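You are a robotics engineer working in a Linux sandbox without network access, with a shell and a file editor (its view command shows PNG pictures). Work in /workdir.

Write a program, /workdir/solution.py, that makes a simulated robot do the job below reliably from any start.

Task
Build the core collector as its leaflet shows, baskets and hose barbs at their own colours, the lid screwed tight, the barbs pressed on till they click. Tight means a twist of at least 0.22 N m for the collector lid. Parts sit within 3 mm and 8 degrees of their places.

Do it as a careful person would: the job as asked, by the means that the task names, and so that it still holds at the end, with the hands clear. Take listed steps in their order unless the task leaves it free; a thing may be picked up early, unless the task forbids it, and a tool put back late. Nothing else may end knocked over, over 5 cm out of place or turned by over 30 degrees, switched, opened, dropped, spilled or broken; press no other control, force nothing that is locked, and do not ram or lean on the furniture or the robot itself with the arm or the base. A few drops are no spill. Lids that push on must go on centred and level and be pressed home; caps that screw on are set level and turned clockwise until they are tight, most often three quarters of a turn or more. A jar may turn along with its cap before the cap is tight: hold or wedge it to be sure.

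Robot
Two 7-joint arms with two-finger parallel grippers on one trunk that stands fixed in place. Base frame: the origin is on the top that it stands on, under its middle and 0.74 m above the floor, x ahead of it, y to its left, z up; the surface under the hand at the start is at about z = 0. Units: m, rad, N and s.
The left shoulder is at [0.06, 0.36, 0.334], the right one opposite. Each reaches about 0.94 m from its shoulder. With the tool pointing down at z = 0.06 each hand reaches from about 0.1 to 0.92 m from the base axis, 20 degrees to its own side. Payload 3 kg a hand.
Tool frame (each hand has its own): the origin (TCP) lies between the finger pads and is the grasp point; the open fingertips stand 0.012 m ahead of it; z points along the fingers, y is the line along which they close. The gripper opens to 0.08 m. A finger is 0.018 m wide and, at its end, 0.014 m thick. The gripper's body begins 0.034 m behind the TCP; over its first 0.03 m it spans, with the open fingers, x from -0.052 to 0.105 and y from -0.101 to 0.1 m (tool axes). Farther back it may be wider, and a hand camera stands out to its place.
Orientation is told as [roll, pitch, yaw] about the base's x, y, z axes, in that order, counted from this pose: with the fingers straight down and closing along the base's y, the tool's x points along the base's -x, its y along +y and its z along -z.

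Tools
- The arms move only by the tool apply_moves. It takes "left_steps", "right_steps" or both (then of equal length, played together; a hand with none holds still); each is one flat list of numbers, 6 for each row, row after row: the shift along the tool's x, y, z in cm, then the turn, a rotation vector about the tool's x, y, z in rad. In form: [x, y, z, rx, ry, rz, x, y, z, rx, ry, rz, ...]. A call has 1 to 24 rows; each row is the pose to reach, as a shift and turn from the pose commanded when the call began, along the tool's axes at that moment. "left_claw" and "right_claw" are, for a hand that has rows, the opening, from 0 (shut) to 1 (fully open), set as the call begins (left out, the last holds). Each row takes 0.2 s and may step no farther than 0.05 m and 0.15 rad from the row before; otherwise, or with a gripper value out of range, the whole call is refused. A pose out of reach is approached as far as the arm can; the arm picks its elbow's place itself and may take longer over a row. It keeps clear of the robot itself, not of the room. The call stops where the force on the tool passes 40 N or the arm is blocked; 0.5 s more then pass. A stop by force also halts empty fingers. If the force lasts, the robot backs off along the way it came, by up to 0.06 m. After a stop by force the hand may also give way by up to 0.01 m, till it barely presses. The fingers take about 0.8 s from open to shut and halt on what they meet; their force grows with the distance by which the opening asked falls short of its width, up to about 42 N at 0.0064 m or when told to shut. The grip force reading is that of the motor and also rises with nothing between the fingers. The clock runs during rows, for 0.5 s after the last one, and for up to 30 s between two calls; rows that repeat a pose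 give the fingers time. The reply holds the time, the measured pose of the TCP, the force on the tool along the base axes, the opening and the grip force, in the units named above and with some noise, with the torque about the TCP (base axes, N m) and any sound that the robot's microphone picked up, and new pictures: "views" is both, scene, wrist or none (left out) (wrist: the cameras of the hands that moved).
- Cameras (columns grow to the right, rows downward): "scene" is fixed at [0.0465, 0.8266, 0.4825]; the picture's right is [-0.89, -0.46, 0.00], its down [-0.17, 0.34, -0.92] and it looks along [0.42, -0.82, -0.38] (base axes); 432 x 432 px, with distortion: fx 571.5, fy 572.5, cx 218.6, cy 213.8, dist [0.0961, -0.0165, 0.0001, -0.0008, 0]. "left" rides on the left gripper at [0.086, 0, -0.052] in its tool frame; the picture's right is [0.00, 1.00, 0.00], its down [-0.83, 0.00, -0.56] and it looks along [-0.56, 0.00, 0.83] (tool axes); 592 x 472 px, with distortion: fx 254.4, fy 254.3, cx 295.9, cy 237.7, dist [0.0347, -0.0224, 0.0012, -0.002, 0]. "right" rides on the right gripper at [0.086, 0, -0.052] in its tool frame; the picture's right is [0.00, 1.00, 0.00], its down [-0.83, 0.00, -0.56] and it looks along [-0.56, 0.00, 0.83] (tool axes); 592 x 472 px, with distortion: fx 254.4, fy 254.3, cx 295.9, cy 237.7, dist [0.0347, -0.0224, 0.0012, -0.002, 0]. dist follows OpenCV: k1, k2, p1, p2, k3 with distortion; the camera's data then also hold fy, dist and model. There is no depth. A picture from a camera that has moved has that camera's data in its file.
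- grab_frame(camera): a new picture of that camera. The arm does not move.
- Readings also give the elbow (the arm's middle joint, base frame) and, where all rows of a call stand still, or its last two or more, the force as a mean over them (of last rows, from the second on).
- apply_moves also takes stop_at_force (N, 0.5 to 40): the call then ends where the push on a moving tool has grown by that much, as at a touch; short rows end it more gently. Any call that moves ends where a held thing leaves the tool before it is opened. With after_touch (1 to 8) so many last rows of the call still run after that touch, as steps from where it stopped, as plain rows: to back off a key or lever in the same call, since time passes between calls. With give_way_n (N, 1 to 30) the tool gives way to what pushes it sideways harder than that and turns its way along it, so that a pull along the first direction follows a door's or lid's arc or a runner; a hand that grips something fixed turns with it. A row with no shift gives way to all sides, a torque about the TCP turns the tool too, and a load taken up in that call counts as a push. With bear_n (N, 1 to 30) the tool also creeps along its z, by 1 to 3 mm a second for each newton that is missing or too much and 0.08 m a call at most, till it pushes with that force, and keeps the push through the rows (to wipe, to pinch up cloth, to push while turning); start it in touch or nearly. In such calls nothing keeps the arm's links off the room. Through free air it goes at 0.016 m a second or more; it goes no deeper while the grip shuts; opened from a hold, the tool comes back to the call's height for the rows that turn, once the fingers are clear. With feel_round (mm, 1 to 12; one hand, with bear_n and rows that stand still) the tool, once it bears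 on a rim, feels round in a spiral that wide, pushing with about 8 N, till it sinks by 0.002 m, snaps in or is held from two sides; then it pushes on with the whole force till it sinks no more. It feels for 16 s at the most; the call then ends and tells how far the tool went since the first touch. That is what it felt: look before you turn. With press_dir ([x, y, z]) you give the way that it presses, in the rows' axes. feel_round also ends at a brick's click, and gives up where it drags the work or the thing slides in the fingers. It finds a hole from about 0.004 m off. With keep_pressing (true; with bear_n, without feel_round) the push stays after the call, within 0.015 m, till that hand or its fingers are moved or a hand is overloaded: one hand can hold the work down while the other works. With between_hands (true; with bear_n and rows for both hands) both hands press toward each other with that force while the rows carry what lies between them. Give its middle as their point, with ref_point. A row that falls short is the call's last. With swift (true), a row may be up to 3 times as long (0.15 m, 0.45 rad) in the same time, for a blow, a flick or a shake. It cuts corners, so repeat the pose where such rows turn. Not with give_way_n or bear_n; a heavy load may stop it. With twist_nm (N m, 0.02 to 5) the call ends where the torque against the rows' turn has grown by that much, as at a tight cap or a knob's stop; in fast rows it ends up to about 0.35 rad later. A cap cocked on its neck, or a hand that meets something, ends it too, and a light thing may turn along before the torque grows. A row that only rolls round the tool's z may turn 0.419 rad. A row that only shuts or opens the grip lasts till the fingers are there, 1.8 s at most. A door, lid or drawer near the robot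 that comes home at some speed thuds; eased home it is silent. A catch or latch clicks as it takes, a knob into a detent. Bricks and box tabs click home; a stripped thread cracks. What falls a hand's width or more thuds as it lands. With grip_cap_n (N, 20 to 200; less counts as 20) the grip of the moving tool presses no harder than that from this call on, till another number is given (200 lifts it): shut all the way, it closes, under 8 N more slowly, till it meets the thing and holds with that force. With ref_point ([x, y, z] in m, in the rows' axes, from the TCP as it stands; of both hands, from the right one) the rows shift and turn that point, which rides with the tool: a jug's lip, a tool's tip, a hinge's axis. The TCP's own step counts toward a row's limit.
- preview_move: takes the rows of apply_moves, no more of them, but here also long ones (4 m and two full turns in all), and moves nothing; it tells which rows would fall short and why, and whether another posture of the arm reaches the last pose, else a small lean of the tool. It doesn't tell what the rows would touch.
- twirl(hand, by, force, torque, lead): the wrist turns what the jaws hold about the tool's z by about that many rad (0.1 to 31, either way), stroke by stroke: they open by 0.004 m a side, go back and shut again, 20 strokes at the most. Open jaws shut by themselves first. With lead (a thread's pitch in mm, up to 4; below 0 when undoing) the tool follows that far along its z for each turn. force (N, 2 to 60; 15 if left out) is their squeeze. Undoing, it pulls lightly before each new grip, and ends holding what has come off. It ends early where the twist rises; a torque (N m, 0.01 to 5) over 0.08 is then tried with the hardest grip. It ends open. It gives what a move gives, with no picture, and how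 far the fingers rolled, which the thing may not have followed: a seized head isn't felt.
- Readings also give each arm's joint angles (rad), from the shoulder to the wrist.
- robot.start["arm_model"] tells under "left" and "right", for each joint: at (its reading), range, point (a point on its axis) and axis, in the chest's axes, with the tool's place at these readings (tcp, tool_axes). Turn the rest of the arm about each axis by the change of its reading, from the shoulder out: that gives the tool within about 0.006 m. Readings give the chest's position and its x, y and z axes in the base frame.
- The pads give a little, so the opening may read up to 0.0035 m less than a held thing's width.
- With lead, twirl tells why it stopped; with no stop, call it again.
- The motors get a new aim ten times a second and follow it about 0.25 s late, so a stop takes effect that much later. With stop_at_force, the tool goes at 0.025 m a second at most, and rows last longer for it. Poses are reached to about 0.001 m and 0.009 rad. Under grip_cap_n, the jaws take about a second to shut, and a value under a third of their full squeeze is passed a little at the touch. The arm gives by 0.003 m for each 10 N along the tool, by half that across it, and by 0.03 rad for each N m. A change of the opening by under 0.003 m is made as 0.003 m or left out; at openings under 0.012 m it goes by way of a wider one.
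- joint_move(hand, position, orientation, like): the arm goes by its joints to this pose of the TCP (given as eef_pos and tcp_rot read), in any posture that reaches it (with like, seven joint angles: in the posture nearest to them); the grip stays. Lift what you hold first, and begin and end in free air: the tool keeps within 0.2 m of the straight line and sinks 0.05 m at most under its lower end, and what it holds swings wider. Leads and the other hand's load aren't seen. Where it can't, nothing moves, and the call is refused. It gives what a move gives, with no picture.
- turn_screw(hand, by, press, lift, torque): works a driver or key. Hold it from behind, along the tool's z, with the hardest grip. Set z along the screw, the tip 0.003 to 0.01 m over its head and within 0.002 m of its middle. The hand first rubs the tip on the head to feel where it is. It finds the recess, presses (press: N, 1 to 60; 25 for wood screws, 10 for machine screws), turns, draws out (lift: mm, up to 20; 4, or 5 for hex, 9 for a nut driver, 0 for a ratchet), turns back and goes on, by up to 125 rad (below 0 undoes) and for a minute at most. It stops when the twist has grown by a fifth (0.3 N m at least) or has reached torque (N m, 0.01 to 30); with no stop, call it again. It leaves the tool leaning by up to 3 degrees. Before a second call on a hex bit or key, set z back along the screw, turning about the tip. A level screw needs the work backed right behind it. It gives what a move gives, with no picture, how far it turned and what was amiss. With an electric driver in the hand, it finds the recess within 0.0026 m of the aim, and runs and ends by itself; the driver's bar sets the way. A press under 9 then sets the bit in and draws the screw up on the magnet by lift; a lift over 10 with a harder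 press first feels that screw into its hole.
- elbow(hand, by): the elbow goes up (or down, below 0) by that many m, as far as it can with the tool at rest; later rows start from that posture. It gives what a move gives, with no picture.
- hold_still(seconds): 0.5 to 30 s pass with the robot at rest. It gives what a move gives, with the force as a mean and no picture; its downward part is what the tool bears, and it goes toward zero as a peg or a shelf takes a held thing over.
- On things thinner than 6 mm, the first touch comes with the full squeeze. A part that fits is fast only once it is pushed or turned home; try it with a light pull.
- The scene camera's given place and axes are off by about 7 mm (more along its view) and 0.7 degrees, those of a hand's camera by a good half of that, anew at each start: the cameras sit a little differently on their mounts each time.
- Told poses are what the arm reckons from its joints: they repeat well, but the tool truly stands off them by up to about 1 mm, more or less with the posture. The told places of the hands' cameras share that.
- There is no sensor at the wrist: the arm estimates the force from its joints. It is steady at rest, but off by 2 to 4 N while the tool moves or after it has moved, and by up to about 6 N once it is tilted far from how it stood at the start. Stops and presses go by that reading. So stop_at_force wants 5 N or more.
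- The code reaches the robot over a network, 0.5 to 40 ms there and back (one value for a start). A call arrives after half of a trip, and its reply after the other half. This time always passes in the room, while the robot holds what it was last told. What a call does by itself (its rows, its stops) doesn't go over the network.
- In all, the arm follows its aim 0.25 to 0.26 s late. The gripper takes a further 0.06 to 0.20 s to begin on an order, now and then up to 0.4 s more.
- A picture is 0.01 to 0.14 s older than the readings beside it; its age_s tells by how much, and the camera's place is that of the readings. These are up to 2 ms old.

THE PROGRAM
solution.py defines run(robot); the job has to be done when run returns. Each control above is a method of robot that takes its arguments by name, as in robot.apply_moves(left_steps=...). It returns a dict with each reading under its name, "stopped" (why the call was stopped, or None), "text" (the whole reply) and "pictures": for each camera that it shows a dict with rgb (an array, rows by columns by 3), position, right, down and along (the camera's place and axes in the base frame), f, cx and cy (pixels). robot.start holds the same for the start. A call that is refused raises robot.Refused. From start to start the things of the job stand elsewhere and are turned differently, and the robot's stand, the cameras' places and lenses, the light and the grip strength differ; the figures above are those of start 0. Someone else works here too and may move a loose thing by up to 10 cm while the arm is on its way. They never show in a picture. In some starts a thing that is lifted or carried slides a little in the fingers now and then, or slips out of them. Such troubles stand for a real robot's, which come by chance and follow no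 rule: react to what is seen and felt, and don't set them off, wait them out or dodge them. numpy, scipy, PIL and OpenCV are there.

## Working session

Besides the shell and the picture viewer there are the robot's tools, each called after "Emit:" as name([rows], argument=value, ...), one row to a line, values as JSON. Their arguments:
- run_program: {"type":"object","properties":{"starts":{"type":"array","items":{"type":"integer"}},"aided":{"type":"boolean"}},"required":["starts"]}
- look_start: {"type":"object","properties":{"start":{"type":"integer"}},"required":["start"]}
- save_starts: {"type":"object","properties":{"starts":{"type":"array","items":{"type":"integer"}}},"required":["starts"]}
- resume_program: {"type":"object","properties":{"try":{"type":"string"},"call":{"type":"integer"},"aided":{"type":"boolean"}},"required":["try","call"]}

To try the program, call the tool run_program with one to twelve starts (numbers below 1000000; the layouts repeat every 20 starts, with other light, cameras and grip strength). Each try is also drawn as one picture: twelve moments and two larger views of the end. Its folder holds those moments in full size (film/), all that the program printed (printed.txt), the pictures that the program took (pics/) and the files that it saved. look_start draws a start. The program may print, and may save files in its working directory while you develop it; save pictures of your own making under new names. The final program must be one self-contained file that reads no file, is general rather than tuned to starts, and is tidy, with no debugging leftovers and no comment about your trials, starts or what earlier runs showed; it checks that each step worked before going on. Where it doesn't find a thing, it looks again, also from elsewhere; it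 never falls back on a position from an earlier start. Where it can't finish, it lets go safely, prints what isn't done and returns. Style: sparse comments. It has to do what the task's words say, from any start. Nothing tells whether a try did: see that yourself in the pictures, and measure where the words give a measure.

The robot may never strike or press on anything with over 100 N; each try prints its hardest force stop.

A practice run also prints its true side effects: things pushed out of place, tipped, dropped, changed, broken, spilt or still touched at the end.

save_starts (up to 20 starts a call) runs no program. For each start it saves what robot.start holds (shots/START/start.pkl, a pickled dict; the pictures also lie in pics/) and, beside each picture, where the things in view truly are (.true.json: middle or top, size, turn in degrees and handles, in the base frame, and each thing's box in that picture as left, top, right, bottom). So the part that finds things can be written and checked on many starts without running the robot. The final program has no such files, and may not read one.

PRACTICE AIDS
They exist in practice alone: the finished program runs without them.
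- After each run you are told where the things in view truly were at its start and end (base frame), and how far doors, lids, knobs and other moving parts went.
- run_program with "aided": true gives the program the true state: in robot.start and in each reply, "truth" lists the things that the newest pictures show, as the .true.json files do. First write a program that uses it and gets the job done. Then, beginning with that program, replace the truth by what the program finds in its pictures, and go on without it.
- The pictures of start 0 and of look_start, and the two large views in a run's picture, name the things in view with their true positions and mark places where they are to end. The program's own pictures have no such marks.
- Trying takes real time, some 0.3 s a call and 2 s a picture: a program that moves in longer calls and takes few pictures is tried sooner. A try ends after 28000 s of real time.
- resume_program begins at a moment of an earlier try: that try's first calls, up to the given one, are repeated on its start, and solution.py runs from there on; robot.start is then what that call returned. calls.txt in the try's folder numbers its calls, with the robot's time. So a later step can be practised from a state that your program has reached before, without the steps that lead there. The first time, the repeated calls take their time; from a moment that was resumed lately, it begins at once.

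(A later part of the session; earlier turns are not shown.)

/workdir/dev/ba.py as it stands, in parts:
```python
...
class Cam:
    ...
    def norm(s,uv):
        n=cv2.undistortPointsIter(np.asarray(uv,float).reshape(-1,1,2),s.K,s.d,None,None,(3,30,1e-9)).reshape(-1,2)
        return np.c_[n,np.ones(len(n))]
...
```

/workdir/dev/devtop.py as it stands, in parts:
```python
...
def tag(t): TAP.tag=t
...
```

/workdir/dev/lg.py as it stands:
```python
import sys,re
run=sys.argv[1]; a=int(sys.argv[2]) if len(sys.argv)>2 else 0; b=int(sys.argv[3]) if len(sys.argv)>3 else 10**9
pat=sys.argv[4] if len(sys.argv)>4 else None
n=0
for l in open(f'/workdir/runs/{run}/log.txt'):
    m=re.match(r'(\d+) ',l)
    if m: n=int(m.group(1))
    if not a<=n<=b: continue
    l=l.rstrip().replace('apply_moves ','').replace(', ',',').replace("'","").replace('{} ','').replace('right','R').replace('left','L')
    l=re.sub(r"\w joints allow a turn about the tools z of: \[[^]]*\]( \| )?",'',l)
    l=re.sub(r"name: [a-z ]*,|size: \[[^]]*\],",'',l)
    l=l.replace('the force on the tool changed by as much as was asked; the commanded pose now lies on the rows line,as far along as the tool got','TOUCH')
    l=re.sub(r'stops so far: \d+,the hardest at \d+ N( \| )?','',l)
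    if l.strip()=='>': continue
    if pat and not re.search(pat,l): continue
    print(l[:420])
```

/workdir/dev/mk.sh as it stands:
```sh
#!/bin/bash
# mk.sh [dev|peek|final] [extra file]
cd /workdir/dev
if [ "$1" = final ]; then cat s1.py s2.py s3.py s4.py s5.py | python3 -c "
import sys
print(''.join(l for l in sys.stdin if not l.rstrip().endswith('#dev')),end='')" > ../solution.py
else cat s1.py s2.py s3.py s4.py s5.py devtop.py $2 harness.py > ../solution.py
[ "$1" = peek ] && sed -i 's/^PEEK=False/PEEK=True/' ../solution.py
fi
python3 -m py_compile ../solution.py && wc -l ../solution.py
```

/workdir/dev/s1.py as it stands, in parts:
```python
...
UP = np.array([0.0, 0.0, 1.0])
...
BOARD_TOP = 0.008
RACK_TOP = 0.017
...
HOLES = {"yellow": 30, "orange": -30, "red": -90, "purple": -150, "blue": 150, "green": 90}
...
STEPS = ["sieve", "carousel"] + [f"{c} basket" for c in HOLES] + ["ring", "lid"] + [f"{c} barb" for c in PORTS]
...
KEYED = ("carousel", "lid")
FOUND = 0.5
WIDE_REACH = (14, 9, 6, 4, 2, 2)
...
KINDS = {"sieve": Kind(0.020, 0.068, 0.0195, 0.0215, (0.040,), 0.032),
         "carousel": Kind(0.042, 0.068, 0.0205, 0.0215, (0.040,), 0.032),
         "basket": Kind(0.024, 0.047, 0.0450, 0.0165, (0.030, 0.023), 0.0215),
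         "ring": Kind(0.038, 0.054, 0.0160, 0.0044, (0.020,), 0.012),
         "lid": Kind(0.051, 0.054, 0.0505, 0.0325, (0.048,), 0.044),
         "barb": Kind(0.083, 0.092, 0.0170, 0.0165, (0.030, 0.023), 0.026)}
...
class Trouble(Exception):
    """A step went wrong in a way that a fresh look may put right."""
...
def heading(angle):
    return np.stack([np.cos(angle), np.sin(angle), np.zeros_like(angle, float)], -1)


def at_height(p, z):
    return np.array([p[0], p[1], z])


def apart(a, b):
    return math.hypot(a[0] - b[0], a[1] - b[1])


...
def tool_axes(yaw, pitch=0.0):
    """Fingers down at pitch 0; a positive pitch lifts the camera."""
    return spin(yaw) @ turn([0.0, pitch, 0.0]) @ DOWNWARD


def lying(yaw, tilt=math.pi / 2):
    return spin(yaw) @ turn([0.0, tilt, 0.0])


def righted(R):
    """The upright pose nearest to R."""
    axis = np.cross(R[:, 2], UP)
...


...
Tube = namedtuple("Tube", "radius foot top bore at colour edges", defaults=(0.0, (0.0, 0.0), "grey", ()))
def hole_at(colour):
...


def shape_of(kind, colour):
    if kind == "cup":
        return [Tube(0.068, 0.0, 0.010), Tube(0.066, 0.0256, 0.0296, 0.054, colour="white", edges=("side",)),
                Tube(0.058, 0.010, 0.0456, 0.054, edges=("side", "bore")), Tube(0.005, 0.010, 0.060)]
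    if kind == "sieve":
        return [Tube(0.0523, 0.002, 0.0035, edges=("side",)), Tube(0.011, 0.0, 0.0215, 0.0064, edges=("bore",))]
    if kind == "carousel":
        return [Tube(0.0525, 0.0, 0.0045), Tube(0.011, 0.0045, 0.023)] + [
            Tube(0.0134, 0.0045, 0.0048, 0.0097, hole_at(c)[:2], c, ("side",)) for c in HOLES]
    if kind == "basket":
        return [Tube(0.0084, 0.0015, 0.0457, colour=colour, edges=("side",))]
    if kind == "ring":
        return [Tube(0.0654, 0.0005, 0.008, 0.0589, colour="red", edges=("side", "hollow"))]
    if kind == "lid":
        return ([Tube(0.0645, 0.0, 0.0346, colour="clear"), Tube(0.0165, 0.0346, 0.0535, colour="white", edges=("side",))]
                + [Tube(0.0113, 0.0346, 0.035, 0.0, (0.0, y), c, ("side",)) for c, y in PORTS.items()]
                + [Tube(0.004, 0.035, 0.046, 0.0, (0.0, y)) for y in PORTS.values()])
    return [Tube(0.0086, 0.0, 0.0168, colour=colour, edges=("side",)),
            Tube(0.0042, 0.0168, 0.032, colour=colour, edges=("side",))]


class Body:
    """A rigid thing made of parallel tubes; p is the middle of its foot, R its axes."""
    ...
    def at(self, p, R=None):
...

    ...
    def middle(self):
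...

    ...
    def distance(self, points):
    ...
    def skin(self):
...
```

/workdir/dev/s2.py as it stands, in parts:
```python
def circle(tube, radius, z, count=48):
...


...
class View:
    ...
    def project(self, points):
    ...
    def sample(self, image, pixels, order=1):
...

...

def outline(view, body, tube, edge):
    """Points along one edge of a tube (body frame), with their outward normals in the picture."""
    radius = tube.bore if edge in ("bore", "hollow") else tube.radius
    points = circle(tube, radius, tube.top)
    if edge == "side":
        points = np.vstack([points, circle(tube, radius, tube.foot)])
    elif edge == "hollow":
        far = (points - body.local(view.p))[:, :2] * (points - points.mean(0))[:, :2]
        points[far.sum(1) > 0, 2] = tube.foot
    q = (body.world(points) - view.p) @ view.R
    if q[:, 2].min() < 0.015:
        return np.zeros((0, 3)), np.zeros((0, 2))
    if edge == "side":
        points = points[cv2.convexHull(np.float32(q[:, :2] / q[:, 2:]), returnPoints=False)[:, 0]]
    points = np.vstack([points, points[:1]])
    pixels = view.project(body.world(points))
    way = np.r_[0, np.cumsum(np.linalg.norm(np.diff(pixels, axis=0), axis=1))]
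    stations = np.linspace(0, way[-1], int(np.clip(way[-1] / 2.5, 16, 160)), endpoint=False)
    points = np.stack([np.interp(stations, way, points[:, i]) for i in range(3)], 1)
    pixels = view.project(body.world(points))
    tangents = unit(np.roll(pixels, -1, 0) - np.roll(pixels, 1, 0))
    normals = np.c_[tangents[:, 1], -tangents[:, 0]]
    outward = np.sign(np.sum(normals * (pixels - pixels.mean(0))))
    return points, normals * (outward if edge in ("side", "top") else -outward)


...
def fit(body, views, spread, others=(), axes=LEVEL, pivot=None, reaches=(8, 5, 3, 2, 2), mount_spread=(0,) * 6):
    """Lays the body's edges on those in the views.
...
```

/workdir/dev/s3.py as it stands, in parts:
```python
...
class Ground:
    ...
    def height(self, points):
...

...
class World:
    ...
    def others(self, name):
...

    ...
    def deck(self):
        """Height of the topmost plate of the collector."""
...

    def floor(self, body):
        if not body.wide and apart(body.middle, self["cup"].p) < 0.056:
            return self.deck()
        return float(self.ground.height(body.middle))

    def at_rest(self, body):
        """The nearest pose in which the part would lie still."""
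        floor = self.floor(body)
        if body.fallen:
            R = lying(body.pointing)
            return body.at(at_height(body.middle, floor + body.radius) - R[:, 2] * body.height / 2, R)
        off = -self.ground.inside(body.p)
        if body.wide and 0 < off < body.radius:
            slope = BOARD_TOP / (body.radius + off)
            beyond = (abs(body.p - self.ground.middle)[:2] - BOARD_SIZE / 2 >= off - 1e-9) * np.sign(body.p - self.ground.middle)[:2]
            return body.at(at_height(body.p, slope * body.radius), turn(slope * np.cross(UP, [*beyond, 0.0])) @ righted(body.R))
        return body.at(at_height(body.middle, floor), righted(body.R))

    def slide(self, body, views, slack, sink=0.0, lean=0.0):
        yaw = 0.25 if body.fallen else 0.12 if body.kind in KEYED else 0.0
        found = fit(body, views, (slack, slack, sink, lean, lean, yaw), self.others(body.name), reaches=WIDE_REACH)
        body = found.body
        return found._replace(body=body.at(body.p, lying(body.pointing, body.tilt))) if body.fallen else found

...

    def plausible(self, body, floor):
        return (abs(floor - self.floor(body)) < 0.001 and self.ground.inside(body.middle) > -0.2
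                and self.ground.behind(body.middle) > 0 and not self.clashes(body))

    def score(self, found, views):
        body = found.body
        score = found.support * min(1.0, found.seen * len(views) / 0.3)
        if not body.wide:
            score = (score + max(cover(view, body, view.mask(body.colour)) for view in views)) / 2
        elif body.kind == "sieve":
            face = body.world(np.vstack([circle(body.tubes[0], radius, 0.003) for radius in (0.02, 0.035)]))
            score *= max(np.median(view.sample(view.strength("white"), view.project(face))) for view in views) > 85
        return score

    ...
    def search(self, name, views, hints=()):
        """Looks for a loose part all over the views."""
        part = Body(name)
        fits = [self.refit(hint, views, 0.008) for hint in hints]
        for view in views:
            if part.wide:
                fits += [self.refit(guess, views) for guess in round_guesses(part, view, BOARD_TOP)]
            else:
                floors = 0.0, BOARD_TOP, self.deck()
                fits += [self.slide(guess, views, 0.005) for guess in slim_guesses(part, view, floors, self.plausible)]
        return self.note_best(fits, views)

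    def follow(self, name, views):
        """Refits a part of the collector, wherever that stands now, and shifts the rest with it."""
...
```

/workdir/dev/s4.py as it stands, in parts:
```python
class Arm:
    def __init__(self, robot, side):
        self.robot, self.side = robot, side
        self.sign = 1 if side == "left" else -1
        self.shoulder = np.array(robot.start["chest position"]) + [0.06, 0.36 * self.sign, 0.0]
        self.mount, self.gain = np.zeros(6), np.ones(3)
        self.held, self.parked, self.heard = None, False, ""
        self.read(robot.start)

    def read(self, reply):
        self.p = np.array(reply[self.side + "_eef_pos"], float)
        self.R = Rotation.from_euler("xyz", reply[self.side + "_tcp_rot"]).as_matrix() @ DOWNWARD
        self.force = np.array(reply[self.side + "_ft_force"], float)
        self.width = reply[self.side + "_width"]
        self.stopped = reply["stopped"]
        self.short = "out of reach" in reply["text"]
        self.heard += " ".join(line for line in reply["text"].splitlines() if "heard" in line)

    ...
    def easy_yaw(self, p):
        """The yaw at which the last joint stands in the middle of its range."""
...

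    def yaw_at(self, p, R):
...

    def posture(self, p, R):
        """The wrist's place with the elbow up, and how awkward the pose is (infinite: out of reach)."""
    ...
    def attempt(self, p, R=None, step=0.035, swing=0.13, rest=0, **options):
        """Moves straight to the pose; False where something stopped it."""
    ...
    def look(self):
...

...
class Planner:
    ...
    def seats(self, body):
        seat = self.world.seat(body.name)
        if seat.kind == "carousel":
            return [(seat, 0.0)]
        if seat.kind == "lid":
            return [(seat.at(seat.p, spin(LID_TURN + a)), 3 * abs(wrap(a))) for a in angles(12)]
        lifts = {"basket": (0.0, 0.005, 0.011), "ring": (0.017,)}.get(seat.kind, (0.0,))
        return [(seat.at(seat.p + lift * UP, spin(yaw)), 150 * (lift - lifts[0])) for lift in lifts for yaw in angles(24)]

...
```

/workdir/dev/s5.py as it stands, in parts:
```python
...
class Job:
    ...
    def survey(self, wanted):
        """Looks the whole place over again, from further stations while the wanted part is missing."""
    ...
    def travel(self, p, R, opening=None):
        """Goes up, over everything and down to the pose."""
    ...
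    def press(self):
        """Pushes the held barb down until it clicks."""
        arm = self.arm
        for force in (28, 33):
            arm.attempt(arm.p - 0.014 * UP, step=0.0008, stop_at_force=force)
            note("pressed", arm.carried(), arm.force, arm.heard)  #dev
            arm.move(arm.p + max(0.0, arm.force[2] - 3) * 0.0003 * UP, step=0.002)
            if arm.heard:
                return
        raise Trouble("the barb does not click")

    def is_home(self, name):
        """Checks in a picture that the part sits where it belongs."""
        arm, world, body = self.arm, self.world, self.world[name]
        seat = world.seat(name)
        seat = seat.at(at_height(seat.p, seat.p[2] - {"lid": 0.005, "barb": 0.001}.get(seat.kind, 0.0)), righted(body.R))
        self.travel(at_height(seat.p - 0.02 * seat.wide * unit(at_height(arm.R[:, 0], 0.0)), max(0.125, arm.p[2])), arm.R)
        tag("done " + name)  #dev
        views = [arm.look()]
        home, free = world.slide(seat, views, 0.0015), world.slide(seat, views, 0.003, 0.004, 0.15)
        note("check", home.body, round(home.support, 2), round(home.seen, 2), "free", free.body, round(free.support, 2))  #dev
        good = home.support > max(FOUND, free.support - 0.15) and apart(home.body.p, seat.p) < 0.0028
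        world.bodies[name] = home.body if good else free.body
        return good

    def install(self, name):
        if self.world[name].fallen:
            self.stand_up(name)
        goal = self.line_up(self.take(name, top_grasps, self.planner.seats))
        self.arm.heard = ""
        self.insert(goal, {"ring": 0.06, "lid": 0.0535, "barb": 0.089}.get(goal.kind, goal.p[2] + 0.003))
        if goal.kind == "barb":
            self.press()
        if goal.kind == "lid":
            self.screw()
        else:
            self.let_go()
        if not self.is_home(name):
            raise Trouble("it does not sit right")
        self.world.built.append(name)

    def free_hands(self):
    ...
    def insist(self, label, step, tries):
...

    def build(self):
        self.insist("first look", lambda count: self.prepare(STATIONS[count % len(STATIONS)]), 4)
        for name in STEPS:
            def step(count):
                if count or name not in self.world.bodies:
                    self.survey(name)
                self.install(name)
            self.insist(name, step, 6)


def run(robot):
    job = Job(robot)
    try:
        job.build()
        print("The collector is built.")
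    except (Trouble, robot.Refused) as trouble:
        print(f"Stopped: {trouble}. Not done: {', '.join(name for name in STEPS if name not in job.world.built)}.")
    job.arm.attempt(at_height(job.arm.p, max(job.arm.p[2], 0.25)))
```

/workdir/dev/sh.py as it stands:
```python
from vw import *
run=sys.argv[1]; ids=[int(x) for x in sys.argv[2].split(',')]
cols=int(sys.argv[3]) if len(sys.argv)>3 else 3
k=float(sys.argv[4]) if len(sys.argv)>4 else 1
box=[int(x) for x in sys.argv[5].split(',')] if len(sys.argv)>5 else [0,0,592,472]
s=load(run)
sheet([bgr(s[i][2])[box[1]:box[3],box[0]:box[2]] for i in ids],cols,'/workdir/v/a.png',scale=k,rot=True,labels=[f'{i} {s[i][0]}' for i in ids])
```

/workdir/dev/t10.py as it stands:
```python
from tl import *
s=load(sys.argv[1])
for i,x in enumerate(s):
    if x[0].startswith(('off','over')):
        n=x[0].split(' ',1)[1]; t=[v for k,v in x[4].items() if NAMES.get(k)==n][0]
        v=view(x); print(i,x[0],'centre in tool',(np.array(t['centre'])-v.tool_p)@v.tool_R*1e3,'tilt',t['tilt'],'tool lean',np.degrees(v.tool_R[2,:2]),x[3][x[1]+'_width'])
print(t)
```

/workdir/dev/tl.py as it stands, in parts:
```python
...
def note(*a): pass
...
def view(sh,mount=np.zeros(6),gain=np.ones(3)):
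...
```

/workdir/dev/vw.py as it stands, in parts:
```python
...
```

```bash
cd /workdir/dev; cat > ed.py <<'EOF'
def sub(f,old,new,count=1):
    s=open(f).read()
    assert s.count(old)>=1, ('missing',f,old[:60])
    assert count!=1 or s.count(old)==1, ('many',f,old[:60])
    open(f,'w').write(s.replace(old,new))
def between(f,a,b,new):
    s=open(f).read(); i=s.index(a); j=s.index(b,i+1) if b else len(s)
    open(f,'w').write(s[:i]+new+s[j:])
EOF
python3 - <<'EOF'
from ed import *
sub('s1.py','''    if kind == "sieve":
        return [Tube(0.0523''','''    if kind == "socket":
        return [Tube(0.012, BOARD_TOP, RACK_TOP)]
    if kind == "sieve":
        return [Tube(0.0523''')
between('s3.py','    def floor(self, body):','    def at_rest','''    def holes(self):
        built = "carousel" in self.built
        return [at_height(self["carousel"].world(hole_at(c)), KINDS["basket"].seat) for c in HOLES if built]

    def in_hole(self, body):
        return body.kind == "basket" and not body.fallen and any(apart(p, body.middle) < 0.005 for p in self.holes())

    def floor(self, body):
        if self.in_hole(body):
            return KINDS["basket"].seat
        if not body.wide and apart(body.middle, self["cup"].p) < 0.056:
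            return self.deck()
        return float(self.ground.height(body.middle))

''')
between('s3.py','    def slide(self','    def plausible','''    def slide(self, body, views, slack, sink=0.0, lean=0.0, reaches=WIDE_REACH):
        yaw = 0.25 if body.fallen else 0.12 if body.kind in KEYED else 0.0
        hiding = self.others(body.name)
        if body.kind == "basket" and not body.fallen and self.ground.distance(body.p[None])[0] < 0.008:
            hiding.append(Body("socket", at_height(body.p, 0.0)))
        found = fit(body, views, (slack, slack, sink, lean, lean, yaw), hiding, reaches=reaches)
        body = found.body
        return found._replace(body=body.at(body.p, lying(body.pointing, body.tilt))) if body.fallen else found

    def refit(self, body, views, slack=0.005):
        """Fits a loose part as resting flat, unless the views show that it leans or lies on something."""
        free = self.slide(body, views, slack, 0.003, 0.08 if body.wide else 0.15)
        flat = max((self.slide(self.at_rest(b), views, slack) for b in (body, free.body)), key=lambda f: f.support)
        if self.in_hole(body):
            return self.slide(flat.body.at(flat.body.p, body.R), views, 0.0015, 0.0005, 0.1)
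        raised = abs(free.body.middle[2] - flat.body.middle[2]) > 0.003
        leaning = abs(free.body.tilt - flat.body.tilt) > (0.04 if body.wide else 0.2)
        return free if (raised or leaning) and free.support > flat.support + 0.1 else flat

    def clashes(self, body):
        if body.wide:
            core, gap = body.world(body.skin()), -0.005
        else:
            core, gap = body.world(np.outer([0.25, 0.5, 0.75], UP) * body.height), 0.002
        return any(other.distance(core).min() < gap for other in self.others(body.name)
                   if not (other.name == "carousel" and self.in_hole(body)))

''')
sub('s3.py','''        if not body.wide:
            score = (score''','''        if not (body.wide or self.in_hole(body)):
            score = (score''')
sub('s3.py','''        fits = [self.refit(hint, views, 0.008) for hint in hints]
''','''        hints = [*hints, *(part.at(p) for p in self.holes() if part.kind == "basket")]
        fits = [self.refit(hint, views, 0.008) for hint in hints]
''')
sub('s2.py','''def outline(view, body''','''def pierced(view, sieve):
    """Whether a close view shows the sieve's dark holes all over its face."""
    face = sieve.world(np.vstack([circle(sieve.tubes[0], radius, 0.0035, 96) for radius in (0.020, 0.026, 0.032)]))
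    dots = cv2.morphologyEx(view.value, cv2.MORPH_BLACKHAT, np.ones((9, 9))) / np.maximum(view.value, 1)
    return np.mean(view.sample(dots, view.project(face)) > 0.1) > 0.12


def outline(view, body''')
sub('s4.py','''150 * (lift - lifts[0])''','''800 * (lift - lifts[0])''')
sub('s4.py','''        self.heard += " ".join(line for line in reply["text"].splitlines() if "heard" in line)''','''        self.clicked |= any("heard" in line and "snap" in line for line in reply["text"].splitlines())''')
sub('s4.py','self.held, self.parked, self.heard = None, False, ""','self.held, self.parked, self.clicked = None, False, False')
sub('s5.py','arm.force, arm.heard)','arm.force, arm.clicked)')
sub('s5.py','if arm.heard:','if arm.clicked:')
sub('s5.py','self.arm.heard = ""','self.arm.clicked = False')
between('s5.py','    def is_home','    def install','''    def two_looks(self, p):
        """Close views of a spot from two sides."""
        arm, views = self.arm, []
        yaw = arm.yaw_at(p, arm.R)
        for yaw in (yaw, yaw + math.copysign(1.2, arm.easy_yaw(p) - yaw)):
            spots = [(at_height(p + past * heading(yaw), p[2]), tool_axes(yaw, pitch))
                     for past, pitch in ((0.0, 0.0), (0.0, -0.2), (0.02, 0.0), (0.0, 0.2), (-0.03, 0.2))]
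            self.travel(*min(spots, key=lambda spot: max(1.0, arm.posture(*spot)[1])))
            views.append(arm.look())
        return views

    def inspect(self, name):
        """Checks that the part sits where it belongs, and that the baskets beside it still do."""
        world = self.world
        tag("done " + name)  #dev
        views = self.two_looks(at_height(world.seat(name).p, max(0.125, world[name].p[2] + world[name].height + 0.03)))
        world.follow({"basket": "carousel", "barb": "lid"}.get(world[name].kind, "cup"), views)
        for other in [b.name for b in world.others(name) if b.kind == world[name].kind == "basket" and b.name in world.built]:
            if world.sits(other, views) is False:
                world.built.remove(other)
        if not world.sits(name, views):
            raise Trouble("it does not sit right")
        world.built.append(name)

''')
sub('s5.py','''        if not self.is_home(name):
            raise Trouble("it does not sit right")
        self.world.built.append(name)
''','''        self.inspect(name)
''')
open('s3.py','a').write('''
    def sits(self, name, views):
        """Whether close views show the part in its place; None where they show too little of it."""
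        seat = self.seat(name)
        seat = seat.at(seat.p - {"lid": 0.005, "barb": 0.001}.get(seat.kind, 0.0) * UP, righted(self[name].R))
        if seat.kind == "sieve":
            self.bodies[name] = seat
            return all(pierced(view, seat) for view in views)
        found = self.slide(seat, views, 0.002, 0.0005 if seat.kind == "basket" else 0.002, 0.1, (9, 6, 4, 3, 2, 2))
        off = found.body.middle - seat.middle
        note("sits", found.body, off * 1e3, round(found.support, 2), round(found.seen, 2))  #dev
        if found.seen < 0.2:
            return None
        if found.support > FOUND:
            self.bodies[name] = found.body
        return bool(found.support > FOUND and np.linalg.norm(off) < 0.0028 and found.body.tilt < (0.04 if seat.wide else 0.1))
''')
between('s5.py','''        for name in STEPS:
            def step''','def run','''        for _ in range(2 * len(STEPS)):
            for name in self.missing()[:1]:
                self.insist(name, functools.partial(self.step, name), 6)


''')
sub('s5.py','''    def build(self):''','''    def missing(self):
        return [name for name in STEPS if name not in self.world.built]

    def step(self, name, count):
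        if count or name not in self.world.bodies:
            self.survey(name)
        self.install(name)

    def build(self):''')
between('s5.py','def run(robot):',None,'''def run(robot):
    job = Job(robot)
    try:
        job.build()
    except (Trouble, robot.Refused) as trouble:
        print(f"Stopped: {trouble}.")
    job.arm.attempt(at_height(job.arm.p, max(job.arm.p[2], 0.25)))
    print(f"Not done: {', '.join(job.missing())}." if job.missing() else "The collector is built.")
''')
EOF
./mk.sh peek
```

```text
1384 ../solution.py
```

Emit:
run_program(starts=[3], aided=true)

```text
start 3: the program ran to its end; ended at 1148 s after 896 calls; force stops 0; side effects: none; picture: runs/015_start3/film.png
truly, at the start (base frame, m): sieve disc middle [0.259, 0.178, 0.019], turned -66.0 degrees; basket carousel middle [0.415, 0.215, 0.02], turned -55.0 degrees; red core basket middle [0.39, -0.02, 0.031], turned -90.0 degrees; orange core basket middle [0.39, 0.1, 0.031], turned -90.0 degrees; yellow core basket middle [0.433, -0.105, 0.031], turned 97.0 degrees; green core basket middle [0.39, 0.06, 0.031], turned -90.0 degrees; blue core basket middle [0.39, -0.06, 0.031], turned -90.0 degrees; purple core basket middle [0.39, 0.02, 0.031], turned -90.0 degrees; seal ring middle [0.27, -0.168, 0.012], turned -102.0 degrees; collector lid middle [0.425, -0.205, 0.035], turned -90.0 degrees; vacuum hose barb middle [0.45, 0.03, 0.025], turned -90.0 degrees; probe hose barb middle [0.45, -0.03, 0.025], turned -90.0 degrees; core collector leaflet middle [0.62, 0.0, 0.133], turned -90.0 degrees; grey sorting bin middle [0.6, -0.395, 0.028], turned -90.0 degrees; yellow sorting bin middle [0.6, 0.395, 0.028], turned -90.0 degrees; teal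 sorting bin middle [0.6, -0.55, 0.028], turned -90.0 degrees
truly, at the end (base frame, m): basket carousel middle [0.27, 0.003, 0.054], turned -91.0 degrees; red core basket middle [0.269, -0.033, 0.047], turned -90.0 degrees; orange core basket middle [0.301, -0.015, 0.047], turned -92.0 degrees; yellow core basket middle [0.301, 0.02, 0.047], turned 61.0 degrees; green core basket middle [0.27, 0.039, 0.047], turned -90.0 degrees; blue core basket middle [0.239, 0.021, 0.047], turned -91.0 degrees; purple core basket middle [0.238, -0.015, 0.047], turned -120.0 degrees; seal ring middle [0.269, 0.003, 0.042], turned -101.0 degrees; collector lid middle [0.27, 0.003, 0.073], turned -114.0 degrees; vacuum hose barb middle [0.45, 0.031, 0.025], turned -90.0 degrees; probe hose barb middle [0.302, 0.19, 0.025], turned -93.0 degrees; collector cup middle [0.27, 0.003, 0.038], turned -90.0 degrees; core collector board middle [0.345, 0.001, 0.009], turned -90.0 degrees; core collector leaflet middle [0.62, 0.0, 0.133], turned -90.0 degrees; yellow sorting bin middle [0.6, 0.395, 0.028], turned -90.0 degrees; blue sorting bin middle [0.6, 0.55, 0.028], turned -90.0 degrees
green barb: the barb does not click.
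green barb: the barb does not click.
green barb: the barb does not click.
green barb: the barb does not click.
green barb: the barb does not click.
green barb: the barb does not click.
Stopped: green barb failed 6 times.
Not done: green barb, blue barb.
```

```bash
cd /workdir/dev; python3 lg.py 015_start3 20 560 '#|>' | grep -v -E ' best | peek | follow | entry |TOUCH' | cut -c1-170 | head -130
```

```text
   # calib R cup(269.6,0.3,8.0 t0 |e -0.4,0.3,0.0 T0 Y0) [2.0,-0.5,2.8,0.6,3.8,-1.7] 0.998
   # plan sieve(258.4,178.3,8.0 t0 |e -0.6,0.3,0.0 T0) R 1.5 [0.0,0.0,19.5] 0.04 goal [269.6,0.3,20.0]
   # hold sieve(308.7,23.1,87.9 t0 |e -0.2,1.2,-0.1 T0) [0.75,0.74] 0.85 [-0.3,0.0,-0.3]
   # hold sieve(269.4,1.2,78.2 t0 |e 0.4,1.2,0.2 T0) [0.76,0.76] 0.85 [-0.1,0.0,0.0]
   # sunk sieve(269.6,0.4,20.3 t0 |e 0.6,0.4,0.3 T0) [1.5,1.8,4.3]
   # plan carousel(414.8,215.4,8.0 t0 y35 |e -0.2,0.4,-0.5 T0 Y35) R 1.1 [0.0,0.0,20.5] 0.04 goal [269.7,0.4,42.0]
   # hold carousel(269.6,45.4,89.0 t1 y0 |e -0.4,0.3,0.5 T0 Y0) [1.0,1.0] 0.67 [0.7,-0.2,-0.8]
   # hold carousel(269.2,0.6,77.8 t0 y0 |e -0.8,-0.4,0.3 T0 Y0) [1.0,1.0] 0.67 [0.0,-0.0,-0.0]
   # sunk carousel(269.9,0.4,42.4 t0 y0 |e -0.1,-0.6,-0.1 T0 Y0) [-0.9,-0.4,1.6]
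   # sits carousel(269.8,0.7,42.2 t0 y0 |e -0.1,0.6,-0.3 T0 Y0) [0.3,0.4,0.2] 1.0 0.97
   # plan yellow basket(432.3,-104.8,8.0 t0 |e -0.7,0.2,-0.0 T0) R 2.0 [0.0,0.0,45.0] 0.03 goal [301.0,18.8,24.0]
   # hold yellow basket(301.5,18.1,85.3 t0 |e -0.7,0.2,0.3 T0) [0.99,0.99] 0.62 [0.1,-0.4,-0.1]
   # hold yellow basket(300.6,18.3,56.7 t0 |e -1.4,-0.5,-0.3 T0) [1.0,1.0] 0.52 [0.5,-0.2,-0.1]
   # sunk yellow basket(301.2,19.1,24.4 t0 |e -0.7,0.1,0.4 T1) [-1.9,-1.5,4.2]
   # sits yellow basket(302.5,18.7,24.4 t2 |e -0.2,-0.1,0.4 T0) [0.7,-0.1,0.4] 0.98 0.4
   # plan orange basket(390.5,99.9,8.0 t0 |e 0.5,-0.1,-0.0 T0) R 2.1 [0.0,0.0,45.0] 0.03 goal [301.4,-16.9,24.0]
   # hold orange basket(302.9,-17.5,86.5 t1 |e -0.5,-0.7,0.5 T1) [0.96,0.96] 0.62 [0.7,-1.0,-0.7]
   # hold orange basket(301.6,-17.9,59.3 t5 |e 1.3,-3.8,2.2 T0) [0.9,0.98] 0.54 [1.1,0.2,-2.2]
   # sunk orange basket(302.4,-17.9,27.3 t0 |e 0.5,-3.9,2.3 T6) [3.0,-0.9,0.3]
   # sunk orange basket(302.8,-17.0,27.6 t0 |e 0.8,-3.0,2.6 T6) [3.1,-1.5,1.6]
   # sunk orange basket(302.8,-16.2,27.3 t0 |e 0.8,-3.1,2.3 T7) [0.0,-1.5,-0.1]
   # sunk orange basket(302.4,-15.5,27.4 t0 |e 0.5,-1.6,2.4 T10) [0.7,-0.4,1.1]
   # sunk orange basket(300.9,-16.9,27.5 t0 |e 0.8,-1.9,2.5 T10) [1.6,-3.6,0.9]
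   # sunk orange basket(300.5,-17.9,27.3 t0 |e 0.4,-2.0,2.3 T10) [-1.0,0.2,-0.3]
   # sunk orange basket(302.0,-17.3,27.3 t0 |e 1.0,-1.4,2.3 T10) [-1.3,0.7,-0.9]
   # sunk orange basket(303.8,-15.5,26.9 t0 |e 0.8,-1.7,1.9 T10) [0.7,-0.8,1.0]
   # sits yellow basket(300.0,21.1,24.2 t2 |e -0.2,0.4,0.2 T0) [-0.3,0.6,0.2] 0.96 0.4
   # sits orange basket(299.4,-19.9,24.4 t5 |e -1.4,-1.2,0.3 T0) [-0.6,-2.0,0.3] 0.96 0.38
   # plan red basket(389.9,-20.2,8.0 t0 |e -0.1,-0.2,-0.0 T0) R 2.2 [0.0,0.0,45.0] 0.03 goal [270.6,-35.1,24.0]
   # hold red basket(270.8,-34.7,85.7 t1 |e -1.0,-0.0,-0.4 T1) [0.97,0.97] 0.62 [0.3,0.3,-0.1]
   # hold red basket(269.9,-35.0,57.4 t1 |e -1.1,-1.5,0.3 T1) [0.97,1.0] 0.52 [0.1,0.2,-0.4]
   # sunk red basket(270.9,-35.2,24.5 t0 |e -1.1,-1.3,0.5 T2) [-2.3,-3.1,2.9]
   # sits yellow basket(300.4,21.3,24.2 t2 |e -0.1,0.7,0.2 T0) [0.5,-0.0,0.2] 0.96 0.41
   # sits orange basket(302.0,-15.2,24.2 t1 |e -0.2,0.6,0.2 T0) [0.7,-0.2,0.2] 0.98 0.4
   # sits red basket(272.1,-33.4,23.9 t2 |e -0.3,0.7,-0.2 T0) [0.9,0.4,-0.2] 0.88 0.39
   # plan purple basket(389.9,19.5,8.0 t0 |e -0.1,-0.5,-0.0 T0) R 2.1 [0.0,0.0,45.0] 0.03 goal [238.8,-18.2,24.0]
   # hold purple basket(239.2,-17.5,84.7 t0 |e -0.6,0.4,-0.3 T0) [0.96,0.96] 0.61 [-0.5,0.3,0.7]
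   # hold purple basket(240.0,-17.5,56.9 t1 |e -0.2,0.3,-1.1 T0) [0.93,0.98] 0.53 [-0.3,0.1,0.4]
   # sunk purple basket(238.5,-18.7,23.3 t0 |e -0.4,0.3,-0.7 T0) [0.3,-0.3,-0.2]
   # sits yellow basket(301.1,21.3,23.9 t2 |e 0.4,0.9,-0.1 T0) [0.9,0.2,-0.1] 0.98 0.41
   # sits orange basket(301.2,-16.7,24.0 t2 |e -0.5,0.1,-0.1 T0) [0.3,-0.6,-0.1] 0.97 0.24
   # sits red basket(271.6,-34.7,23.8 t1 |e -0.6,0.2,-0.2 T0) [0.4,-0.0,-0.2] 0.96 0.38
   # sits purple basket(237.6,-18.1,23.7 t2 |e -0.8,0.5,-0.3 T0) [-0.7,-0.2,-0.3] 0.92 0.38
   # plan blue basket(390.1,-60.4,8.0 t0 |e 0.1,-0.4,-0.0 T0) R 2.1 [0.0,0.0,45.0] 0.03 goal [237.2,17.6,24.0]
   # hold blue basket(236.5,16.5,84.4 t2 |e 0.2,-2.3,1.3 T5) [0.92,0.92] 0.66 [0.9,0.9,2.1]
   # hold blue basket(237.8,17.5,57.9 t2 |e 0.6,-1.9,1.9 T5) [0.97,1.0] 0.55 [0.4,0.1,-0.1]
   # sunk blue basket(238.2,18.1,45.3 t0 |e 0.3,-2.9,1.3 T3) [-0.9,-1.3,-0.9]
   # sunk blue basket(238.8,17.5,26.0 t0 |e 0.8,-2.5,2.0 T4) [-0.1,0.2,-1.0]
   # sits yellow basket(300.8,19.1,23.6 t1 |e -0.4,0.7,-0.4 T0) [0.4,0.2,-0.4] 0.98 0.32
   # sits orange basket(299.3,-17.9,23.7 t1 |e -0.4,0.3,-0.3 T0) [0.1,-0.2,-0.3] 1.0 0.39
   # sits red basket(267.8,-35.2,23.6 t1 |e -0.9,-0.0,-0.4 T0) [0.1,-0.1,-0.4] 1.0 0.39
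   # sits purple basket(238.9,-17.2,23.8 t2 |e 0.2,0.1,-0.2 T0) [1.0,-0.6,-0.2] 0.92 0.38
   # sits blue basket(239.0,18.0,23.7 t1 |e -0.2,-0.4,-0.3 T0) [0.9,-1.1,-0.3] 1.0 0.37
   # plan green basket(390.4,58.9,8.0 t0 |e 0.4,-1.1,-0.0 T0) R 2.4 [0.0,0.0,45.0] 0.03 goal [269.4,37.1,24.0]
   # hold green basket(269.2,36.7,86.2 t1 |e -0.6,-0.7,0.2 T1) [0.8,0.87] 0.61 [0.9,0.6,-0.5]
   # hold green basket(269.4,37.5,57.7 t1 |e -0.9,-0.7,0.7 T1) [0.73,0.77] 0.53 [-0.1,-0.0,-0.2]
   # sunk green basket(269.0,36.5,24.5 t0 |e -0.9,-0.4,0.5 T2) [-1.2,-0.6,3.5]
   # sits yellow basket(300.5,16.7,23.7 t2 |e -0.5,-0.4,-0.3 T0) [-0.1,-1.0,-0.3] 0.98 0.38
   # sits orange basket(300.0,-18.3,23.4 t1 |e -0.0,-0.0,-0.6 T0) [-0.1,-0.6,-0.6] 1.0 0.33
   # sits red basket(268.3,-35.3,23.4 t0 |e -0.6,-0.3,-0.6 T0) [-0.2,-0.4,-0.6] 1.0 0.38
   # sits purple basket(237.8,-15.2,23.3 t2 |e -0.3,0.9,-0.7 T0) [-0.0,0.2,-0.7] 0.95 0.28
   # sits blue basket(238.6,18.0,23.5 t2 |e -0.6,-0.4,-0.5 T0) [0.1,-1.1,-0.5] 0.94 0.37
   # sits green basket(269.2,37.0,23.8 t0 |e -0.7,0.1,-0.2 T0) [-0.5,-0.0,-0.2] 0.82 0.39
   # plan ring(270.1,-167.5,8.0 t0 |e 0.1,0.5,0.0 T0) L 2.5 [-31.1,-53.9,16.0] 0.02 goal [268.9,0.7,55.0]
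   # hold ring(309.5,-23.6,85.9 t0 |e -0.5,0.4,-0.1 T0) [0.95,0.95] 0.63 [-2.2,-0.5,-0.2]
   # hold ring(268.6,0.7,63.8 t0 |e -0.4,0.6,-0.2 T0) [0.98,0.98] 0.68 [0.0,-0.0,-0.0]
   # sunk ring(268.5,1.1,49.7 t0 |e -0.5,0.1,-0.3 T0) [-0.1,0.1,1.7]
   # sits ring(268.2,1.2,37.6 t1 |e -0.7,1.1,-0.4 T0) [-0.4,-0.3,-0.4] 0.96 0.44
   # plan lid(425.1,-204.4,8.0 t0 y1 |e 0.1,0.6,0.0 T0 Y0) R 4.7 [0.0,0.0,50.5] 0.048 goal [268.7,1.4,51.0]
   # hold lid(239.2,-33.2,85.3 t0 y157 |e 0.3,-0.1,-0.7 T0 Y156) [0.54,0.49] 0.56 [-0.0,0.7,0.7]
   # hold lid(269.3,0.3,64.8 t0 y157 |e 0.4,-0.5,-0.2 T0 Y155) [0.65,0.64] 0.52 [-0.2,-0.1,-0.1]
   # sunk lid(269.3,0.4,50.1 t0 y156 |e 0.4,0.3,-0.9 T0 Y155) [1.9,-2.2,0.0]
   # stroke 213 True 0 [-0.5,-1.6,0.6]
   # true lid [0.269,0.001,0.076] -148.0 0
   # true cup [0.269,0.001,0.038] -90.0 0
      > stopped in row 6 (R hand): the torque grew by the amount asked; the commanded pose is now the measured one
   # stroke 376 False 1 [-0.2,1.5,-0.5]
   # true lid [0.269,0.001,0.074] 49.0 0
   # true cup [0.269,0.001,0.038] -90.0 0
   # stroke 417 True 0 [0.1,2.2,-0.8]
   # true lid [0.269,0.001,0.074] 9.0 0
   # true cup [0.269,0.001,0.038] -90.0 0
   # stroke 523 True 0 [0.5,0.0,0.4]
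   # true lid [0.269,0.001,0.073] -97.0 0
   # true cup [0.269,0.001,0.038] -90.0 0
      > stopped in row 15 (R hand): the torque grew by the amount asked; the commanded pose is now the measured one
   # stroke 546 False 1 [-2.7,0.4,3.2]
   # true lid [0.269,0.001,0.073] -120.0 0
   # true cup [0.269,0.001,0.038] -90.0 0
      > stopped in row 2 (R hand): the torque grew by the amount asked; the commanded pose is now the measured one
   # stroke 547 False 2 [-2.7,0.1,1.2]
   # true lid [0.269,0.001,0.073] -121.0 0
   # true cup [0.269,0.001,0.038] -90.0 0
   # sits lid(268.4,1.8,46.3 t2 y-31 |e -0.2,0.2,0.3 T0 Y-31) [-0.1,0.1,0.3] 0.66 0.91
   # plan green barb(449.9,-29.8,8.0 t0 |e -0.1,0.2,-0.5 T0) R 1.4 [0.0,0.0,17.0] 0.03 goal [292.3,41.1,83.0]
   # hold green barb(295.7,42.8,107.7 t4 |e -2.3,-0.6,1.2 T3) [0.71,0.73] 0.41 [-3.7,-0.0,4.6]
   # hold green barb(289.8,40.1,102.6 t1 |e -3.1,-1.6,2.1 T7) [0.8,0.82] 0.36 [1.5,-0.4,-0.4]
   # sunk green barb(291.6,40.6,93.6 t0 |e -3.4,-1.3,2.1 T6) [-1.1,-1.5,0.3]
   # sunk green barb(292.7,41.9,94.4 t0 |e -3.3,-1.0,1.9 T6) [0.3,-0.2,2.0]
   # sunk green barb(291.9,41.7,94.6 t0 |e -3.1,-1.3,2.1 T7) [-1.0,-0.4,-0.2]
   # sunk green barb(290.7,42.8,95.0 t0 |e -3.3,-1.2,1.5 T7) [-0.9,1.5,0.9]
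   # sunk green barb(290.3,41.3,94.6 t0 |e -2.6,-1.7,2.1 T7) [0.6,1.1,0.1]
   # sunk green barb(290.7,39.8,85.4 t0 |e -3.2,-1.2,1.9 T6) [-0.4,-0.3,1.1]
   # pressed green barb(290.6,39.9,85.4 t0 |e -3.3,-1.1,1.9 T6) [0.1,1.8,-0.1] False
   # pressed green barb(291.3,40.5,82.5 t0 |e -2.7,-0.6,0.0 T5) [-6.9,-8.1,28.3] False
   # TROUBLE green barb the barb does not click
   # plan green barb(301.4,190.5,8.0 t0 |e -0.6,-0.5,-0.5 T0) R 1.3 [0.0,0.0,17.0] 0.03 goal [292.0,42.0,83.0]
   # hold green barb(291.3,44.5,106.9 t3 |e 0.5,-3.4,2.4 T3) [0.71,0.71] 0.44 [-1.9,-0.0,4.8]
   # hold green barb(292.3,41.3,102.7 t1 |e 0.4,-2.6,2.2 T7) [0.76,0.76] 0.41 [-0.0,0.1,0.0]
   # sunk green barb(291.6,41.7,94.6 t0 |e 0.6,-3.1,2.1 T7) [-2.4,1.3,0.2]
   # sunk green barb(292.9,41.5,94.7 t0 |e 0.0,-2.5,2.2 T6) [-1.5,0.2,1.0]
   # sunk green barb(291.9,42.6,94.5 t0 |e 0.0,-3.4,2.0 T7) [0.0,-0.9,-1.0]
   # sunk green barb(290.6,43.0,94.6 t0 |e 0.8,-3.0,2.1 T7) [-1.5,0.5,-0.2]
   # sunk green barb(290.2,41.1,94.9 t0 |e 0.3,-2.9,2.4 T7) [-0.7,0.2,-0.7]
```

```bash
cd /workdir/dev; python3 t10.py 015_start3 | cut -c1-150; grep picture ../runs/015_start3/log.txt | grep -E 'barb' | awk '{printf "%s:%s ", $3,$5}'
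```

```text
11 off sieve centre in tool [-0.31 -1.07  8.4 ] tilt 0 tool lean [ 0.11 -0.17] 0.0215
12 over sieve centre in tool [ 0.24 -0.78  8.7 ] tilt 0 tool lean [-0.11 -0.11] 0.0215
18 off carousel centre in tool [ 0.92 -0.47  9.  ] tilt 0 tool lean [-0.11 -0.23] 0.0211
19 over carousel centre in tool [ 0.21 -0.87  8.81] tilt 0 tool lean [ 0.57 -0.17] 0.0211
25 off yellow basket centre in tool [-0.19 -0.63 22.1 ] tilt 0 tool lean [0.23 0.  ] 0.0158
26 over yellow basket centre in tool [-0.77 -0.31 21.39] tilt 0 tool lean [0.4  0.52] 0.0158
32 off orange basket centre in tool [ 0.57 -1.25 22.3 ] tilt 1 tool lean [-0.11  0.11] 0.0158
33 over orange basket centre in tool [ 0.22 -0.38 21.9 ] tilt 0 tool lean [0.17 1.2 ] 0.0158
53 off red basket centre in tool [ 0.06 -0.75 22.  ] tilt 1 tool lean [ 0.4  -0.17] 0.016
54 over red basket centre in tool [-0.69 -0.07 22.29] tilt 1 tool lean [ 1.03 -0.57] 0.016
60 off purple basket centre in tool [-0.49 -0.53 22.39] tilt 0 tool lean [0.4  0.29] 0.016
61 over purple basket centre in tool [-0.33 -0.2  22.  ] tilt 0 tool lean [-0.06  0.  ] 0.016
67 off blue basket centre in tool [-1.82 -0.18 26.29] tilt 5 tool lean [0.17 0.29] 0.0156
68 over blue basket centre in tool [-1.7   0.43 26.79] tilt 5 tool lean [ 0.29 -1.6 ] 0.0156
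76 off green basket centre in tool [ 0.09  0.02 21.7 ] tilt 1 tool lean [-0.11  0.17] 0.016
77 over green basket centre in tool [ 0.22 -0.17 22.01] tilt 1 tool lean [ 0.52 -0.8 ] 0.016
83 off ring centre in tool [-2.9  61.57 12.23] tilt 0 tool lean [-0.11  0.11] 0.0055
84 over ring centre in tool [-2.95 61.25 12.03] tilt 0 tool lean [ 0.17 -0.06] 0.0055
90 off lid centre in tool [-0.68  0.36 24.01] tilt 0 tool lean [-0.29  0.23] 0.0317
91 over lid centre in tool [-0.4  -0.13 24.4 ] tilt 0 tool lean [0.11 0.11] 0.0317
103 off green barb centre in tool [-4.98 -0.48  5.71] tilt 3 tool lean [-0.11 -0.23] 0.0158
104 over green barb centre in tool [-4.91 -0.21  6.  ] tilt 7 tool lean [3.66 0.4 ] 0.0158
120 off green barb centre in tool [-4.31 -0.42  7.52] tilt 3 tool lean [-0.23  0.  ] 0.0156
121 over green barb centre in tool [-3.59 -0.33  7.19] tilt 7 tool lean [3.61 0.23] 0.0156
137 off green barb centre in tool [-4.34 -0.38  7.11] tilt 4 tool lean [-0.11  0.  ] 0.0156
138 over green barb centre in tool [-4.43 -0.56  7.81] tilt 6 tool lean [ 2.69 -1.09] 0.0156
154 off green barb centre in tool [-5.01 -0.46  7.76] tilt 4 tool lean [ 0.52 -0.17] 0.0156
155 over green barb centre in tool [-5.76 -0.75  7.42] tilt 6 tool lean [ 2.98 -0.63] 0.0156
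171 off green barb centre in tool [-4.97 -0.05  6.99] tilt 3 tool lean [ 0.17 -0.29] 0.0156
172 over green barb centre in tool [-4.52 -0.62  7.5 ] tilt 6 tool lean [ 2.69 -0.4 ] 0.0156
188 off green barb centre in tool [-3.85 -0.33  6.7 ] tilt 3 tool lean [0.   0.11] 0.0156
189 over green barb centre in tool [-4.2  -0.41  6.73] tilt 6 tool lean [ 2.58 -0.92] 0.0156
{'name': 'probe hose barb', 'centre': [0.289, 0.047, 0.117], 'size': [0.017, 0.017, 0.033], 'yaw': -93.0, 'tilt': 6, 'foot_top_z': [0.099, 0.134]}
102:near 103:off 104:over 119:near 120:off 121:over 136:near 137:off 138:over 153:near 154:off 155:over 170:near 171:off 172:over 187:near 188:off 189:over 
```

```bash
cd /workdir/dev; python3 sh.py 015_start3 102,103,104,119,120,105 3 2.2 200,170,390,340; python3 lg.py 015_start3 0 900 | grep -A16 -m1 'plan green barb' | cut -c1-190
```

```text
   # plan green barb(449.9,-29.8,8.0 t0 |e -0.1,0.2,-0.5 T0) R 1.4 [0.0,0.0,17.0] 0.03 goal [292.3,41.1,83.0]
437 t587.3 R rows7 {R_claw: 0.375} p[0.4497,-0.0299,0.1294] r[-0.001,0.006,0.52] F[-1.6,-0.2,-0.4] M[0.1,-0.1,0.25] w0.0304 g0.0 q[0.7,0.2,-0.0,2.4,0.0,0.6,0.2]
438 t588.4 R rows3 p[0.4501,-0.0293,0.0856] r[0.002,-0.005,0.522] F[-0.9,0.0,1.3] M[0.09,-0.02,-0.05] w0.0304 g0.0 q[0.8,0.3,-0.1,2.4,0.1,0.4,0.1]
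439 t589.1 R rows1 {views: wrist} p[0.4497,-0.0296,0.0852] r[0.002,-0.005,0.522] F[-0.8,-0.3,1.0] M[0.15,-0.02,-0.05] w0.0304 g0.0 q[0.8,0.3,-0.1,2.4,0.1,0.4,0.1]
439 picture 102 R near green barb
   # best green barb(446.0,-30.8,13.8 t3 |e -4.6,-1.4,5.3 T0) 0.92
440 t592.2 R rows12 {stop_at_force: 8} p[0.4459,-0.0319,0.0411] r[0.011,-0.054,0.531] F[-0.6,1.6,-0.6] M[-0.19,-0.05,0.18] w0.0304 g0.0 q[0.8,0.4,-0.0,2.4,0.1,0.3,0.1]
441 t593.9 R rows6 {stop_at_force: 7.0} p[0.4457,-0.0306,0.0302] r[0.01,-0.052,0.518] F[-1.3,1.8,0.3] M[-0.2,-0.22,0.1] w0.0304 g0.2 q[0.8,0.5,-0.0,2.4,0.1,0.2,0.1]
442 t595.3 R rows2 {R_claw: 0.0} p[0.4452,-0.031,0.0302] r[0.01,-0.052,0.518] F[-0.8,1.7,0.0] M[-0.17,-0.13,0.01] w0.0158 g40.1 q[0.8,0.5,-0.0,2.4,0.1,0.2,0.1]
443 t596.6 R rows4 p[0.4454,-0.0316,0.0603] r[0.01,-0.052,0.52] F[-1.4,-0.7,-0.5] M[0.07,-0.17,0.17] w0.0158 g40.4 q[0.8,0.4,-0.0,2.4,0.1,0.3,0.1]
444 t598.0 R rows4 p[0.4454,-0.031,0.1305] r[0.01,-0.052,0.52] F[-0.7,1.1,-0.7] M[-0.18,0.08,-0.04] w0.0158 g39.9 q[0.8,0.2,-0.1,2.4,0.0,0.5,0.2]
445 t599.7 R rows5 p[0.2924,0.0408,0.1296] r[0.003,0.001,0.522] F[-0.1,-0.5,-0.8] M[0.07,0.14,0.18] w0.0158 g40.0 q[1.0,0.1,0.1,2.5,-0.0,0.5,0.5]
446 t600.4 R rows1 p[0.2923,0.0411,0.1286] r[-0.005,-0.002,0.513] F[0.2,-0.9,-1.2] M[0.12,0.17,0.21] w0.0158 g40.4 q[1.0,0.1,0.1,2.5,-0.0,0.5,0.6]
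447 t601.1 R rows1 {views: wrist} p[0.2924,0.041,0.1287] r[-0.004,-0.002,0.511] F[0.2,-0.8,-1.3] M[0.12,0.16,0.21] w0.0158 g39.7 q[1.0,0.1,0.1,2.5,-0.0,0.5,0.6]
447 picture 103 R off green barb
   # hold green barb(295.7,42.8,107.7 t4 |e -2.3,-0.6,1.2 T3) [0.71,0.73] 0.41 [-3.7,-0.0,4.6]
   # follow lid(268.0,2.0,46.3 t2 y-31 |e -0.6,0.4,0.3 T0 Y-31) 0.62 0.95Traceback (most recent call last):
  File "/workdir/dev/lg.py", line 16, in <module>
    print(l[:420])
    ~~~~~^^^^^^^^^
BrokenPipeError: [Errno 32] Broken pipe
```

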